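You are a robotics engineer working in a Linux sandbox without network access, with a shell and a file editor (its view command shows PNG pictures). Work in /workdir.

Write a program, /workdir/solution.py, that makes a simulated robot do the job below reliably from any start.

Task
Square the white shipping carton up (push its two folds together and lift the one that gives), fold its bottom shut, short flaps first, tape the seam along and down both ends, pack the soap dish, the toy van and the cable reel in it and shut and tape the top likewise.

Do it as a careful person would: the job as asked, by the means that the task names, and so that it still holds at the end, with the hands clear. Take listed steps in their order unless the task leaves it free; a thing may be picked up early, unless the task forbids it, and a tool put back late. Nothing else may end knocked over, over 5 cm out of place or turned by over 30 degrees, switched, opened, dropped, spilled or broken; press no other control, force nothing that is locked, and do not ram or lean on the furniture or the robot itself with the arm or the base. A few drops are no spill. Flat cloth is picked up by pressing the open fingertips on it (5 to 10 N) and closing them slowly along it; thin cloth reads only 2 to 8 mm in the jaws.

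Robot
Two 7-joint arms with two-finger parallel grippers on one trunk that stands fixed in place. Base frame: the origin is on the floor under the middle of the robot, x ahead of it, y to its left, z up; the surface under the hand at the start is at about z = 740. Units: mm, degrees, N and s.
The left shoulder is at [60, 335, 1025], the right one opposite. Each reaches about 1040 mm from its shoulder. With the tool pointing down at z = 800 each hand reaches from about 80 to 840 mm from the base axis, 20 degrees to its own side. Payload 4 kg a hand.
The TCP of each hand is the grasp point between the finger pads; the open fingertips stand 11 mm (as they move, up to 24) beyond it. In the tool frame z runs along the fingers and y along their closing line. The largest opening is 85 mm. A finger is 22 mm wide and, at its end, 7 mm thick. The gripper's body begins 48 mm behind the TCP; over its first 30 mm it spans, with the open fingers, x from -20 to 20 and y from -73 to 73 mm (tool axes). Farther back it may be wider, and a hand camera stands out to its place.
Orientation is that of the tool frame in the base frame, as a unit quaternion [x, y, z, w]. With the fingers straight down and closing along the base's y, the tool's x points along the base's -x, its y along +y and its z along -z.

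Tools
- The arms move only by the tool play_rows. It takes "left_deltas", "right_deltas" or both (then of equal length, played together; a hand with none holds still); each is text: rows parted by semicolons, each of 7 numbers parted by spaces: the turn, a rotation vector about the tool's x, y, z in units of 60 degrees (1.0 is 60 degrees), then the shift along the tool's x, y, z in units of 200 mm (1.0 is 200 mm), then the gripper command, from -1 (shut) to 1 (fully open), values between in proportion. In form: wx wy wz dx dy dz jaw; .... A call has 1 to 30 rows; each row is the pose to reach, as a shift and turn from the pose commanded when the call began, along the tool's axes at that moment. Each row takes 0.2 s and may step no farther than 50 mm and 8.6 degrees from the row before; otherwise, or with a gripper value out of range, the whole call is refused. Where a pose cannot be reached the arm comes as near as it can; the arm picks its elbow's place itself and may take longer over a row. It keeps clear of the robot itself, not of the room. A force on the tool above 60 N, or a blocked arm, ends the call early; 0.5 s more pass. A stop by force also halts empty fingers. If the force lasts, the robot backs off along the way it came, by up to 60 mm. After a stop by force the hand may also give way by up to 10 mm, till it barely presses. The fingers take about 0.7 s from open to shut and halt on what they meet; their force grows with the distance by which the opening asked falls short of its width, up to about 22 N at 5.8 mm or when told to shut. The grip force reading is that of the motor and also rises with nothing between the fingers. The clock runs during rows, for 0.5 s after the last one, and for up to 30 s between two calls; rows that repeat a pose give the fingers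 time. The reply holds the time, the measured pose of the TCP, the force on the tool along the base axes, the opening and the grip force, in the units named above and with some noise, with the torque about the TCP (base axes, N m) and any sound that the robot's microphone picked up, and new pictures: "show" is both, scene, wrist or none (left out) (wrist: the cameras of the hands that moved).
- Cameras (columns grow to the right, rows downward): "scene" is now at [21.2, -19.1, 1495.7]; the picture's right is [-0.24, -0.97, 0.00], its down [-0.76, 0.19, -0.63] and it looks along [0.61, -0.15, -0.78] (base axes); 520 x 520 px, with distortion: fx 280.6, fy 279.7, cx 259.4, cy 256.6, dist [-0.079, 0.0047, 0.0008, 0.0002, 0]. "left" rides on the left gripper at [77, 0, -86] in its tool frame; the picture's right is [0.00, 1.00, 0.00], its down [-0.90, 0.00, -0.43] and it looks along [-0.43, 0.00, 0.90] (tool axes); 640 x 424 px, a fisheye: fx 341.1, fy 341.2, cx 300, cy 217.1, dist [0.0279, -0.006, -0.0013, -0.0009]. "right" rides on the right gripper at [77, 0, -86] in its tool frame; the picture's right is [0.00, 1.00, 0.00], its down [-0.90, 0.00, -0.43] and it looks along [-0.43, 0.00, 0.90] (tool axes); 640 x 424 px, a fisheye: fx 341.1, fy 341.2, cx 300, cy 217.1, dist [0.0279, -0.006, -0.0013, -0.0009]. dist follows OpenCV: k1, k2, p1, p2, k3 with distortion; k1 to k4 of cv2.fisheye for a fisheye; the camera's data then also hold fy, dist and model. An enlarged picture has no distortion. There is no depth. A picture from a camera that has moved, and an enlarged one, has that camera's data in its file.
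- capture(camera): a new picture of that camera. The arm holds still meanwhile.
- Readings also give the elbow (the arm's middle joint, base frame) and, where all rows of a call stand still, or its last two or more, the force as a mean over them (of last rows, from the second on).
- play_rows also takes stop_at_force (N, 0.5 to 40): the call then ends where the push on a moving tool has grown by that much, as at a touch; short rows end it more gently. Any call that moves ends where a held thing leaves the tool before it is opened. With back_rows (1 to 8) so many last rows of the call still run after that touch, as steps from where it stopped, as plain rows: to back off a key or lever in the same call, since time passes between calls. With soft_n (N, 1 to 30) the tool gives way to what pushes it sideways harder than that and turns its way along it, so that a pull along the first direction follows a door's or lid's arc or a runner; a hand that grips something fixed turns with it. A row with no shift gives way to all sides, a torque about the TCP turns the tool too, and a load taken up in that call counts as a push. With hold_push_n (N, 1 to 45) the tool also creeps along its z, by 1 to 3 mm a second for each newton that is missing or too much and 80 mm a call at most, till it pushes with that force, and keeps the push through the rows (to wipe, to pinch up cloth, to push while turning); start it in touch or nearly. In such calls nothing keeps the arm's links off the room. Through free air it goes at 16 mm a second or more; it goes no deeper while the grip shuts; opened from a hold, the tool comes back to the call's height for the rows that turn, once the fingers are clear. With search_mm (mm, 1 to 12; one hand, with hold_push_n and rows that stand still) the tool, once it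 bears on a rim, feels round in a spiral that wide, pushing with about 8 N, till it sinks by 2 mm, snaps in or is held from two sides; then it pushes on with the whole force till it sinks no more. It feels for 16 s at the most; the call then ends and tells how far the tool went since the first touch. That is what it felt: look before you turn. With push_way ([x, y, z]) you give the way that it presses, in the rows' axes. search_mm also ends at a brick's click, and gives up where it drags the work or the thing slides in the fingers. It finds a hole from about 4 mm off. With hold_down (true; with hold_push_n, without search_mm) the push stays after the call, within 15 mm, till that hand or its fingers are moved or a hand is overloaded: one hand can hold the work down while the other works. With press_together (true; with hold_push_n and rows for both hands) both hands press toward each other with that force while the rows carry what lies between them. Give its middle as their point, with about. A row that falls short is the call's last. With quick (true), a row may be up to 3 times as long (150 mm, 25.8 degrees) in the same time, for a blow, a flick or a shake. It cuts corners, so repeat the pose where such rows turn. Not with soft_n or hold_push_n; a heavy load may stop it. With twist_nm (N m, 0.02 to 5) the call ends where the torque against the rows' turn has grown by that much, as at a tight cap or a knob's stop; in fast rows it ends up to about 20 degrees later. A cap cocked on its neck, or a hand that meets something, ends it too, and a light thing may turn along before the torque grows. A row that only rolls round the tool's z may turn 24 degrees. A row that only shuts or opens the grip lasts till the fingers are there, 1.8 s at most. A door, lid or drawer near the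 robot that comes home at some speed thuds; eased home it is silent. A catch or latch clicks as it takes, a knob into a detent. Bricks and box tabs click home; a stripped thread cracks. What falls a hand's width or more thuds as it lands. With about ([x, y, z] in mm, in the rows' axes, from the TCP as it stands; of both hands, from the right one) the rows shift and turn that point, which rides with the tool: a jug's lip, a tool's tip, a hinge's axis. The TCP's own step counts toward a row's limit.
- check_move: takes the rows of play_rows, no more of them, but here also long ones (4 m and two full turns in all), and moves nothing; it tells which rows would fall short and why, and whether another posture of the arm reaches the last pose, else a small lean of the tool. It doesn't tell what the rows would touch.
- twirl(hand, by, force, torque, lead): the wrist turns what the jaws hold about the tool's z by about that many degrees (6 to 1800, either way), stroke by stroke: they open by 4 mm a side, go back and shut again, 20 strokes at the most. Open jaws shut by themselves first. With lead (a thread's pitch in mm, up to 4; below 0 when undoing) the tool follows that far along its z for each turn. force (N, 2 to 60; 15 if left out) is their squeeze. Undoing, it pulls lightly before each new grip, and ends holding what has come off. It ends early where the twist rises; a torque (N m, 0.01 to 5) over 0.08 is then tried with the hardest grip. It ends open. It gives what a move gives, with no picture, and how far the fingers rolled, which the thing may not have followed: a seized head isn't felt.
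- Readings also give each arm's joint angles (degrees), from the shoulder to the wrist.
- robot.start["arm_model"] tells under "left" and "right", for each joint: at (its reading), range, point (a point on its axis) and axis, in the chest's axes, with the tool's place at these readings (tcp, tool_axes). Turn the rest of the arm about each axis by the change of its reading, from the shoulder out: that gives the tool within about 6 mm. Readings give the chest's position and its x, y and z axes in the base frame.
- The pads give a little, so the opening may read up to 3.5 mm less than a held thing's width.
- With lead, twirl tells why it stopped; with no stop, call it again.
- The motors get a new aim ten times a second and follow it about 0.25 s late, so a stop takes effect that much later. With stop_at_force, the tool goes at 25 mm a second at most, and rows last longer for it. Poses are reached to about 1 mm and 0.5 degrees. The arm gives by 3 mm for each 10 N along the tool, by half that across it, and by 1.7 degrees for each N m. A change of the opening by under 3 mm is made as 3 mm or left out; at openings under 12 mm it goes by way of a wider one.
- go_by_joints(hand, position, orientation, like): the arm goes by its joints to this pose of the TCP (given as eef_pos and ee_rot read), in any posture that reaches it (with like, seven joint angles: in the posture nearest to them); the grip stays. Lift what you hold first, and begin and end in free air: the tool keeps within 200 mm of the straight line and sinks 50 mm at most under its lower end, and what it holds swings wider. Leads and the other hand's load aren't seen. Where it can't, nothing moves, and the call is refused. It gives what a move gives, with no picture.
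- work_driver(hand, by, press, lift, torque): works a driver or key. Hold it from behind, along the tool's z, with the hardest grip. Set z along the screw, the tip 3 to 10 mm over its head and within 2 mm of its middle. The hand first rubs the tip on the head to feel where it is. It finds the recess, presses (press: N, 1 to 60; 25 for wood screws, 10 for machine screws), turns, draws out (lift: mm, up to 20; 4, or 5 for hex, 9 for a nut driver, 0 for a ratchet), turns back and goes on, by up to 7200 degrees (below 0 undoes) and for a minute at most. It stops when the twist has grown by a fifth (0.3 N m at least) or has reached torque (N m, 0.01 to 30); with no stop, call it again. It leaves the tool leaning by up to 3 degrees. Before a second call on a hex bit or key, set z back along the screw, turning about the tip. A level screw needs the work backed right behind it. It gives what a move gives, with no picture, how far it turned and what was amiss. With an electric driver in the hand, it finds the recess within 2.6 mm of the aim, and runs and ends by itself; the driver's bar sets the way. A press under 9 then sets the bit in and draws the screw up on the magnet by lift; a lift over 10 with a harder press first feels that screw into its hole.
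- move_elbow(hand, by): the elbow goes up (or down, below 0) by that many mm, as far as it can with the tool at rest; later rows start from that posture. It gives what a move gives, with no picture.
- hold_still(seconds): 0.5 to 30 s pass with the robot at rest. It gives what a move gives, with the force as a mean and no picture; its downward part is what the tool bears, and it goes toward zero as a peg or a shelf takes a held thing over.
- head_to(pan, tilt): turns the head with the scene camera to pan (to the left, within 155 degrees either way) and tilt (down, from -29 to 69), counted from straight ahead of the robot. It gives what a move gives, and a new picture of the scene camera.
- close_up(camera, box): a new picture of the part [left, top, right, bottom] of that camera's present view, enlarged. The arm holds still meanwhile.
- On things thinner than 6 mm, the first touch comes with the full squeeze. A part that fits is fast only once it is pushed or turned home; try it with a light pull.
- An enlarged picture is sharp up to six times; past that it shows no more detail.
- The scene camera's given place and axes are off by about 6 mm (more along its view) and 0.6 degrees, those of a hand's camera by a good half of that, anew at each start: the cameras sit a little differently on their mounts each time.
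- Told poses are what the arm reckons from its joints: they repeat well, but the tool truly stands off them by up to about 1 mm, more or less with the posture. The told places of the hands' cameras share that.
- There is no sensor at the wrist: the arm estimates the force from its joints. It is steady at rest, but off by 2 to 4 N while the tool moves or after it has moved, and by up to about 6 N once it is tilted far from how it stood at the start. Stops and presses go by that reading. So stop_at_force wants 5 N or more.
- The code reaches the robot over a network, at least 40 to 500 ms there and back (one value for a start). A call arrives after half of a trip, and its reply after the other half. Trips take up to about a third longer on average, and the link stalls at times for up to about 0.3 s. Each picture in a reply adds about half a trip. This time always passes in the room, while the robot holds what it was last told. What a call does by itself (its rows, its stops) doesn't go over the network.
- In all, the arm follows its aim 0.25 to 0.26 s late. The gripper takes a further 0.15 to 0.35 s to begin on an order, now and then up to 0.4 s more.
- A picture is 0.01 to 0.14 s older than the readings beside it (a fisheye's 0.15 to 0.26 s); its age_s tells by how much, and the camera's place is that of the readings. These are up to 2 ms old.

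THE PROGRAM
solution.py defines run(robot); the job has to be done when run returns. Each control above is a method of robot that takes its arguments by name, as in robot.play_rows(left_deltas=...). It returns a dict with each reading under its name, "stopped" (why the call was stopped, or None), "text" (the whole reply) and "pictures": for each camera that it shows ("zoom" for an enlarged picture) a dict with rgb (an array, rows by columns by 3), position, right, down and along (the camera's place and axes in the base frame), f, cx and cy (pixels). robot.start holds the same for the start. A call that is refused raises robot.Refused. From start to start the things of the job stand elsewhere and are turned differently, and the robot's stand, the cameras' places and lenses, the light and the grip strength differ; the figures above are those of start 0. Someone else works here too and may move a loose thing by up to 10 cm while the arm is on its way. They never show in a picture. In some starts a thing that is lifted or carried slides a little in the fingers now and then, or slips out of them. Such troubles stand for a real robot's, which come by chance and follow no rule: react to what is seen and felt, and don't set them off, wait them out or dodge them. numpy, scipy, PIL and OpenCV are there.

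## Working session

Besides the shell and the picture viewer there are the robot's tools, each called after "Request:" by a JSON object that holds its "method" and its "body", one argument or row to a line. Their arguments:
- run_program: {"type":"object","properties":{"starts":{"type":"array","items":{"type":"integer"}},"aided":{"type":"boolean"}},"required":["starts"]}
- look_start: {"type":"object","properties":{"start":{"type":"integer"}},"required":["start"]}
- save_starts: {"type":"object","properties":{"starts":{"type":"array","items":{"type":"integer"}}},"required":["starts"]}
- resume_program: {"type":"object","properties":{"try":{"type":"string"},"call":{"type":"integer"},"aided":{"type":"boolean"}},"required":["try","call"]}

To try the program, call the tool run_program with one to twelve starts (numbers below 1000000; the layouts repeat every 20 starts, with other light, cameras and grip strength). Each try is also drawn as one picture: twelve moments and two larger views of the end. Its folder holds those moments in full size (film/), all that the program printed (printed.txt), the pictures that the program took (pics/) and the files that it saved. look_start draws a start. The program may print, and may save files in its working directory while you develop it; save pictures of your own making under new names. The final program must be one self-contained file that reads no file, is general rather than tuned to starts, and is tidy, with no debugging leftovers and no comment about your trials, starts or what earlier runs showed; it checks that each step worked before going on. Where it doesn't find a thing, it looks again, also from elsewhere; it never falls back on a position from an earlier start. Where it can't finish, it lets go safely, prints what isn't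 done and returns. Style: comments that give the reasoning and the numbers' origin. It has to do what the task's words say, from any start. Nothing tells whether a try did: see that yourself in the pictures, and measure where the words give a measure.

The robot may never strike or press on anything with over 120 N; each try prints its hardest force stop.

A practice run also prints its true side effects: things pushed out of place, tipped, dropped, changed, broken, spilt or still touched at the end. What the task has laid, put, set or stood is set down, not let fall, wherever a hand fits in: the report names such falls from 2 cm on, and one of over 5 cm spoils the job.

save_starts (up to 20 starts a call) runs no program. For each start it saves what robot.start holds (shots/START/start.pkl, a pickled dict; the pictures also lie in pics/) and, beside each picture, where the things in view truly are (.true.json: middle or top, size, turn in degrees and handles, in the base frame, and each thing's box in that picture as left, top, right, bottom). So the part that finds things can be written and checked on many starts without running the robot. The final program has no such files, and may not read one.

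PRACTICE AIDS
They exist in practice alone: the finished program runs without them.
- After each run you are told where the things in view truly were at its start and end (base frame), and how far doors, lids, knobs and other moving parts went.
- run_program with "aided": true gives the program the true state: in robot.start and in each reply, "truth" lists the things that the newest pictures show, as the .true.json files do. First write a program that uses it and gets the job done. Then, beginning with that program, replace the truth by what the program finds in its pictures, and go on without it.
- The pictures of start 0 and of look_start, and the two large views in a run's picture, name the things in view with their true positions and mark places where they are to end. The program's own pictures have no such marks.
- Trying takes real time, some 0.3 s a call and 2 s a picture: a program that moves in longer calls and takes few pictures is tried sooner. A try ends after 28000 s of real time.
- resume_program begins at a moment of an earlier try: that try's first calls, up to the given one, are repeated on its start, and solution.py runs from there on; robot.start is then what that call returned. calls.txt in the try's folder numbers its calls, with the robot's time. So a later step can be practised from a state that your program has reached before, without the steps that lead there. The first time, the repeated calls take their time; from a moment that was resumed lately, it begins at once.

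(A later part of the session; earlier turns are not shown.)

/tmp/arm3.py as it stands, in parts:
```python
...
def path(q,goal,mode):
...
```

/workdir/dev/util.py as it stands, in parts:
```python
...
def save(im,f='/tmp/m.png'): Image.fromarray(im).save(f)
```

View /tmp/inside.png

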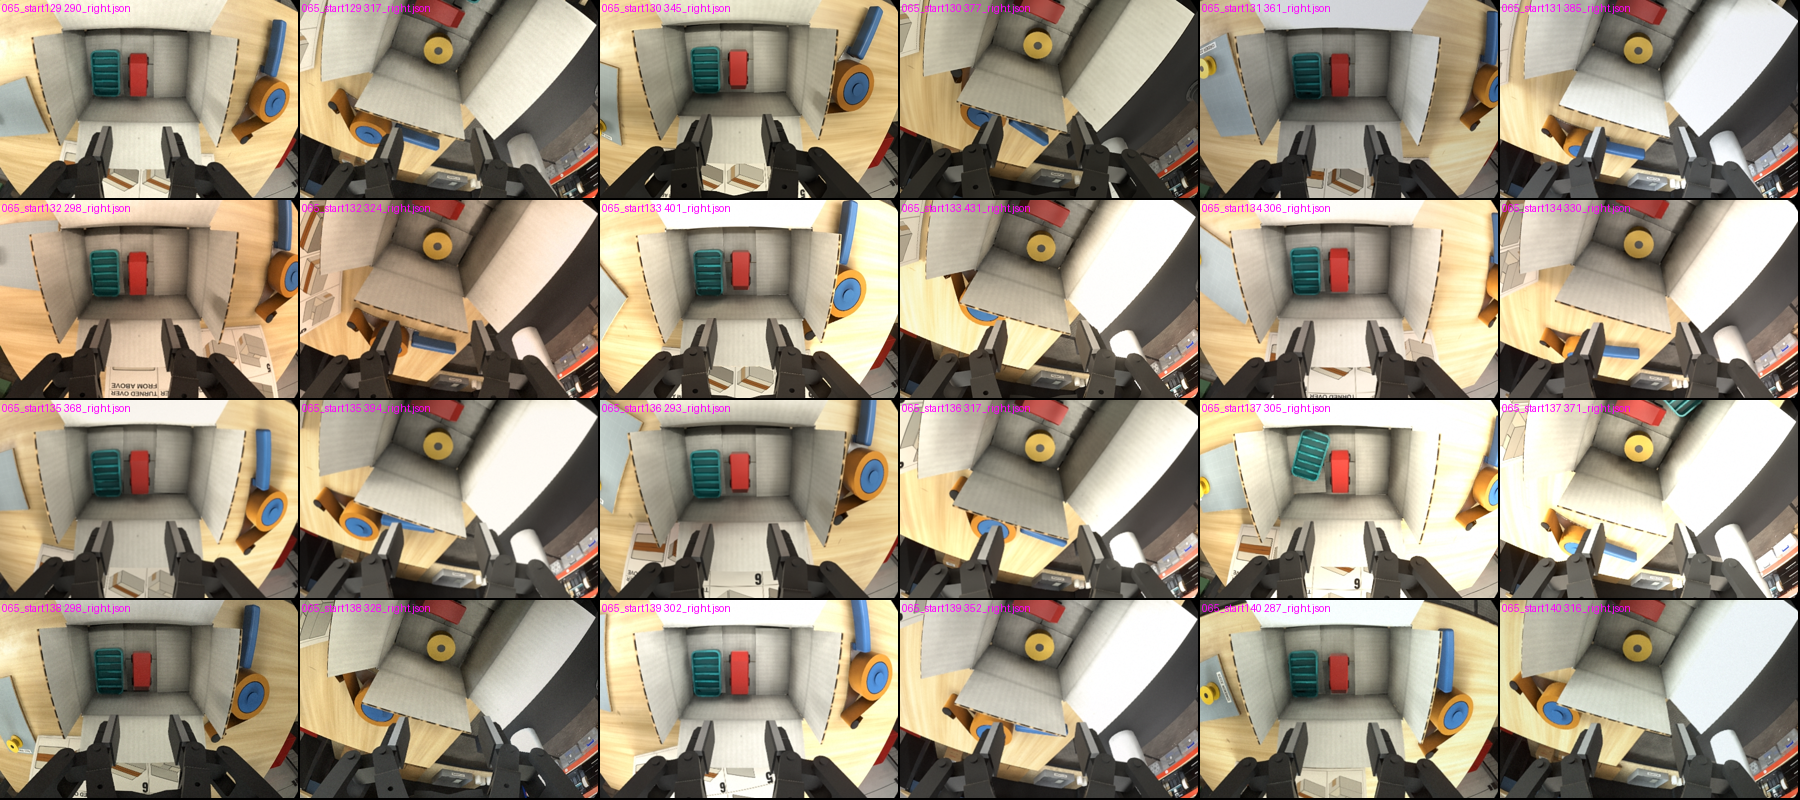

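```bash
cd /workdir && for s in 130 137 139; do ls runs/065_start$s/pics | grep -E "right.png" | awk -F_ '$1>=240 && $1<=375' | tr '\n' ' '; echo; done
cat > /tmp/pick.py <<'EOF'
import sys,glob,os
from PIL import Image, ImageDraw
rows=[('137',255,345),('130',262,310),('139',300,345)]
w,h=300,200;C=6
ims=[]
for s,a,b in rows:
    fs=[f for f in sorted(glob.glob(f'/workdir/runs/065_start{s}/pics/*_right.png')) if a<=int(os.path.basename(f).split('_')[0])<=b]
    for f in fs:
        im=Image.open(f).convert('RGB').resize((w-2,h-2)); ImageDraw.Draw(im).text((2,2),s+' '+os.path.basename(f),fill=(255,0,255)); ims.append(im)
    while len(ims)%C: ims.append(None)
W=Image.new('RGB',(C*w,h*(len(ims)//C)))
for n,im in enumerate(ims):
    if im: W.paste(im,(n%C*w,n//C*h))
W.save('/tmp/seq.png')
EOF
python3 /tmp/pick.py
```

```text
243_right.png 247_right.png 254_right.png 259_right.png 268_right.png 282_right.png 287_right.png 290_right.png 296_right.png 308_right.png 317_right.png 322_right.png 333_right.png 345_right.png 355_right.png 366_right.png 
241_right.png 245_right.png 256_right.png 267_right.png 276_right.png 283_right.png 293_right.png 305_right.png 311_right.png 318_right.png 339_right.png 343_right.png 351_right.png 361_right.png 371_right.png 375_right.png 
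242_right.png 251_right.png 262_right.png 272_right.png 278_right.png 290_right.png 302_right.png 306_right.png 325_right.png 329_right.png 332_right.png 343_right.png 352_right.png 356_right.png 364_right.png 371_right.png 
```

View /tmp/seq.png

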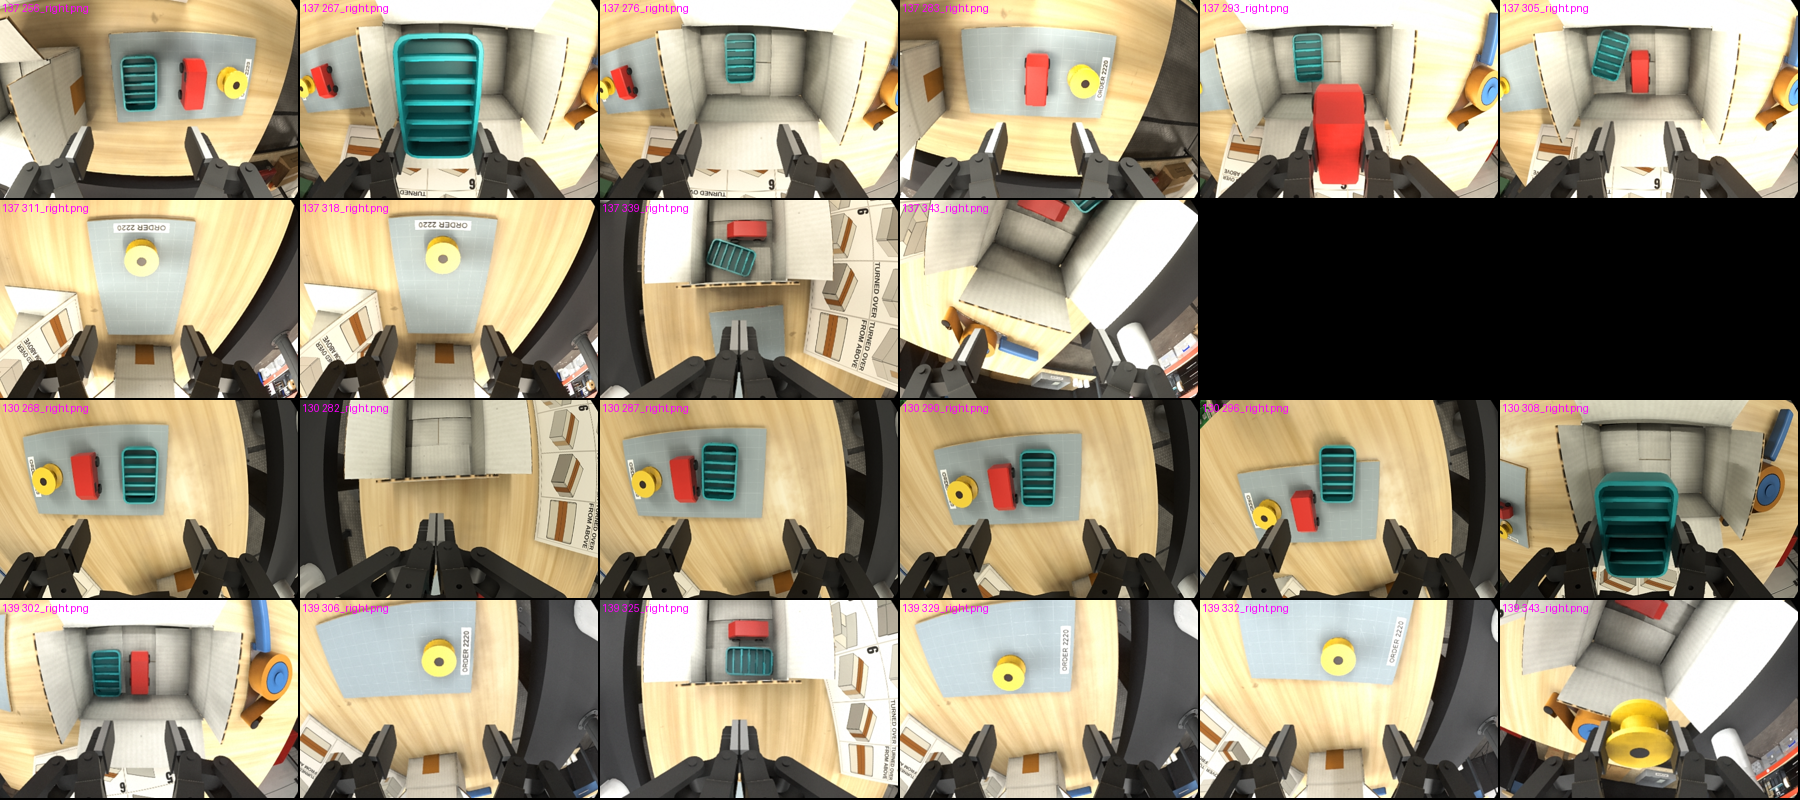

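```bash
cd /workdir && cmp solution.py runs/065_start140/solution.py && echo "identical to the tried file"; python3 -m py_compile solution.py && echo compiles; grep -n "^import\|^from" solution.py; echo "-- file / truth / debugging use:"; grep -n -i "open(\|pickle\|truth\|imwrite\|\.save(\|np\.load\|debug\|TODO" solution.py; echo "-- talk of trials:"; grep -n -i "trial\|earlier run\|start [0-9]\|practice" solution.py; echo "-- prints:"; grep -n "print(" solution.py; tail -n 60 solution.py
```

```text
identical to the tried file
compiles
6:import re
7:from collections import namedtuple
8:from contextlib import suppress
9:from functools import partial
10:from itertools import product
12:import cv2
13:import numpy as np
14:from scipy.spatial.transform import Rotation
-- file / truth / debugging use:
-- talk of trials:
-- prints:
1708:                print(f"Trouble: {trouble}")
1719:            print("Not done: " + "; ".join(name for name, _, _ in steps[number:]) + ".")
1721:    print("The carton is packed, and shut and taped at both ends.")
        self.berths["aslant"] = vec(x, y, np.interp(y, (60, 130), (42, 49)))

    def steps(self):
        """Each step's name, the berth at which the carton stands for it, and its action."""
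        def shut_and_tape(end):
            return [(f"fold the short {end} flaps", "square", carton.fold_short_flaps),
                    (f"fold the long {end} flaps", "aslant", carton.shut_long_flaps),
                    (f"tape the {end}", "aslant", self.gun.tape)]

        carton, turn = self.carton, self.carton.quarter_turn
        return [("find the things", None, self.survey),
                ("square the carton", None, carton.square),
                ("stand it bottom up", "square", partial(turn, Box(OPEN, 0, 0), away=True)),
                *shut_and_tape("bottom"),
                ("lay it down", "square", partial(turn, Lying(SHUT), away=False)),
                ("stand it top up", "square", partial(turn, Box(SHUT, 0, 0), away=False)),
                ("spread the top flaps", "square", carton.spread_long_flaps),
                *((f"pack the {thing.name}", "square", partial(self.packer.pack, thing))
                  for thing in PACKING),
                *shut_and_tape("top"),
                ("take the hands away", None, partial(self.hands.park, *HANDS))]

    def free_hands(self):
        """After a mishap: draws the hands back, puts back what they hold, and parks them."""
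        hands, self.carton.berth = self.hands, None
        hands.laden = {hand for hand in hands.laden if hands.grip(hand, 0) > 10}
        hands.retreat()
        if "right" in hands.laden:
            self.packer.put_back()
        hands.park("right")
        if "left" in hands.laden:
            self.gun.put_back()
        hands.park("left")

    def attempt(self, berth, action):
        """Tries a step up to eight times. Returns whether it worked."""
        for failures in range(8):
            try:
                if failures:
                    self.free_hands()
                    self.gun.recover()
                if berth:
                    self.carton.bring_to(self.berths[berth])
                action()
                return True
            except Trouble as trouble:
                print(f"Trouble: {trouble}")
        return False


def run(robot):
    job = Job(robot)
    steps = job.steps()
    for number, (_, berth, action) in enumerate(steps):
        if not job.attempt(berth, action):
            with suppress(Trouble):
                job.free_hands()
            print("Not done: " + "; ".join(name for name, _, _ in steps[number:]) + ".")
            return
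    print("The carton is packed, and shut and taped at both ends.")
```

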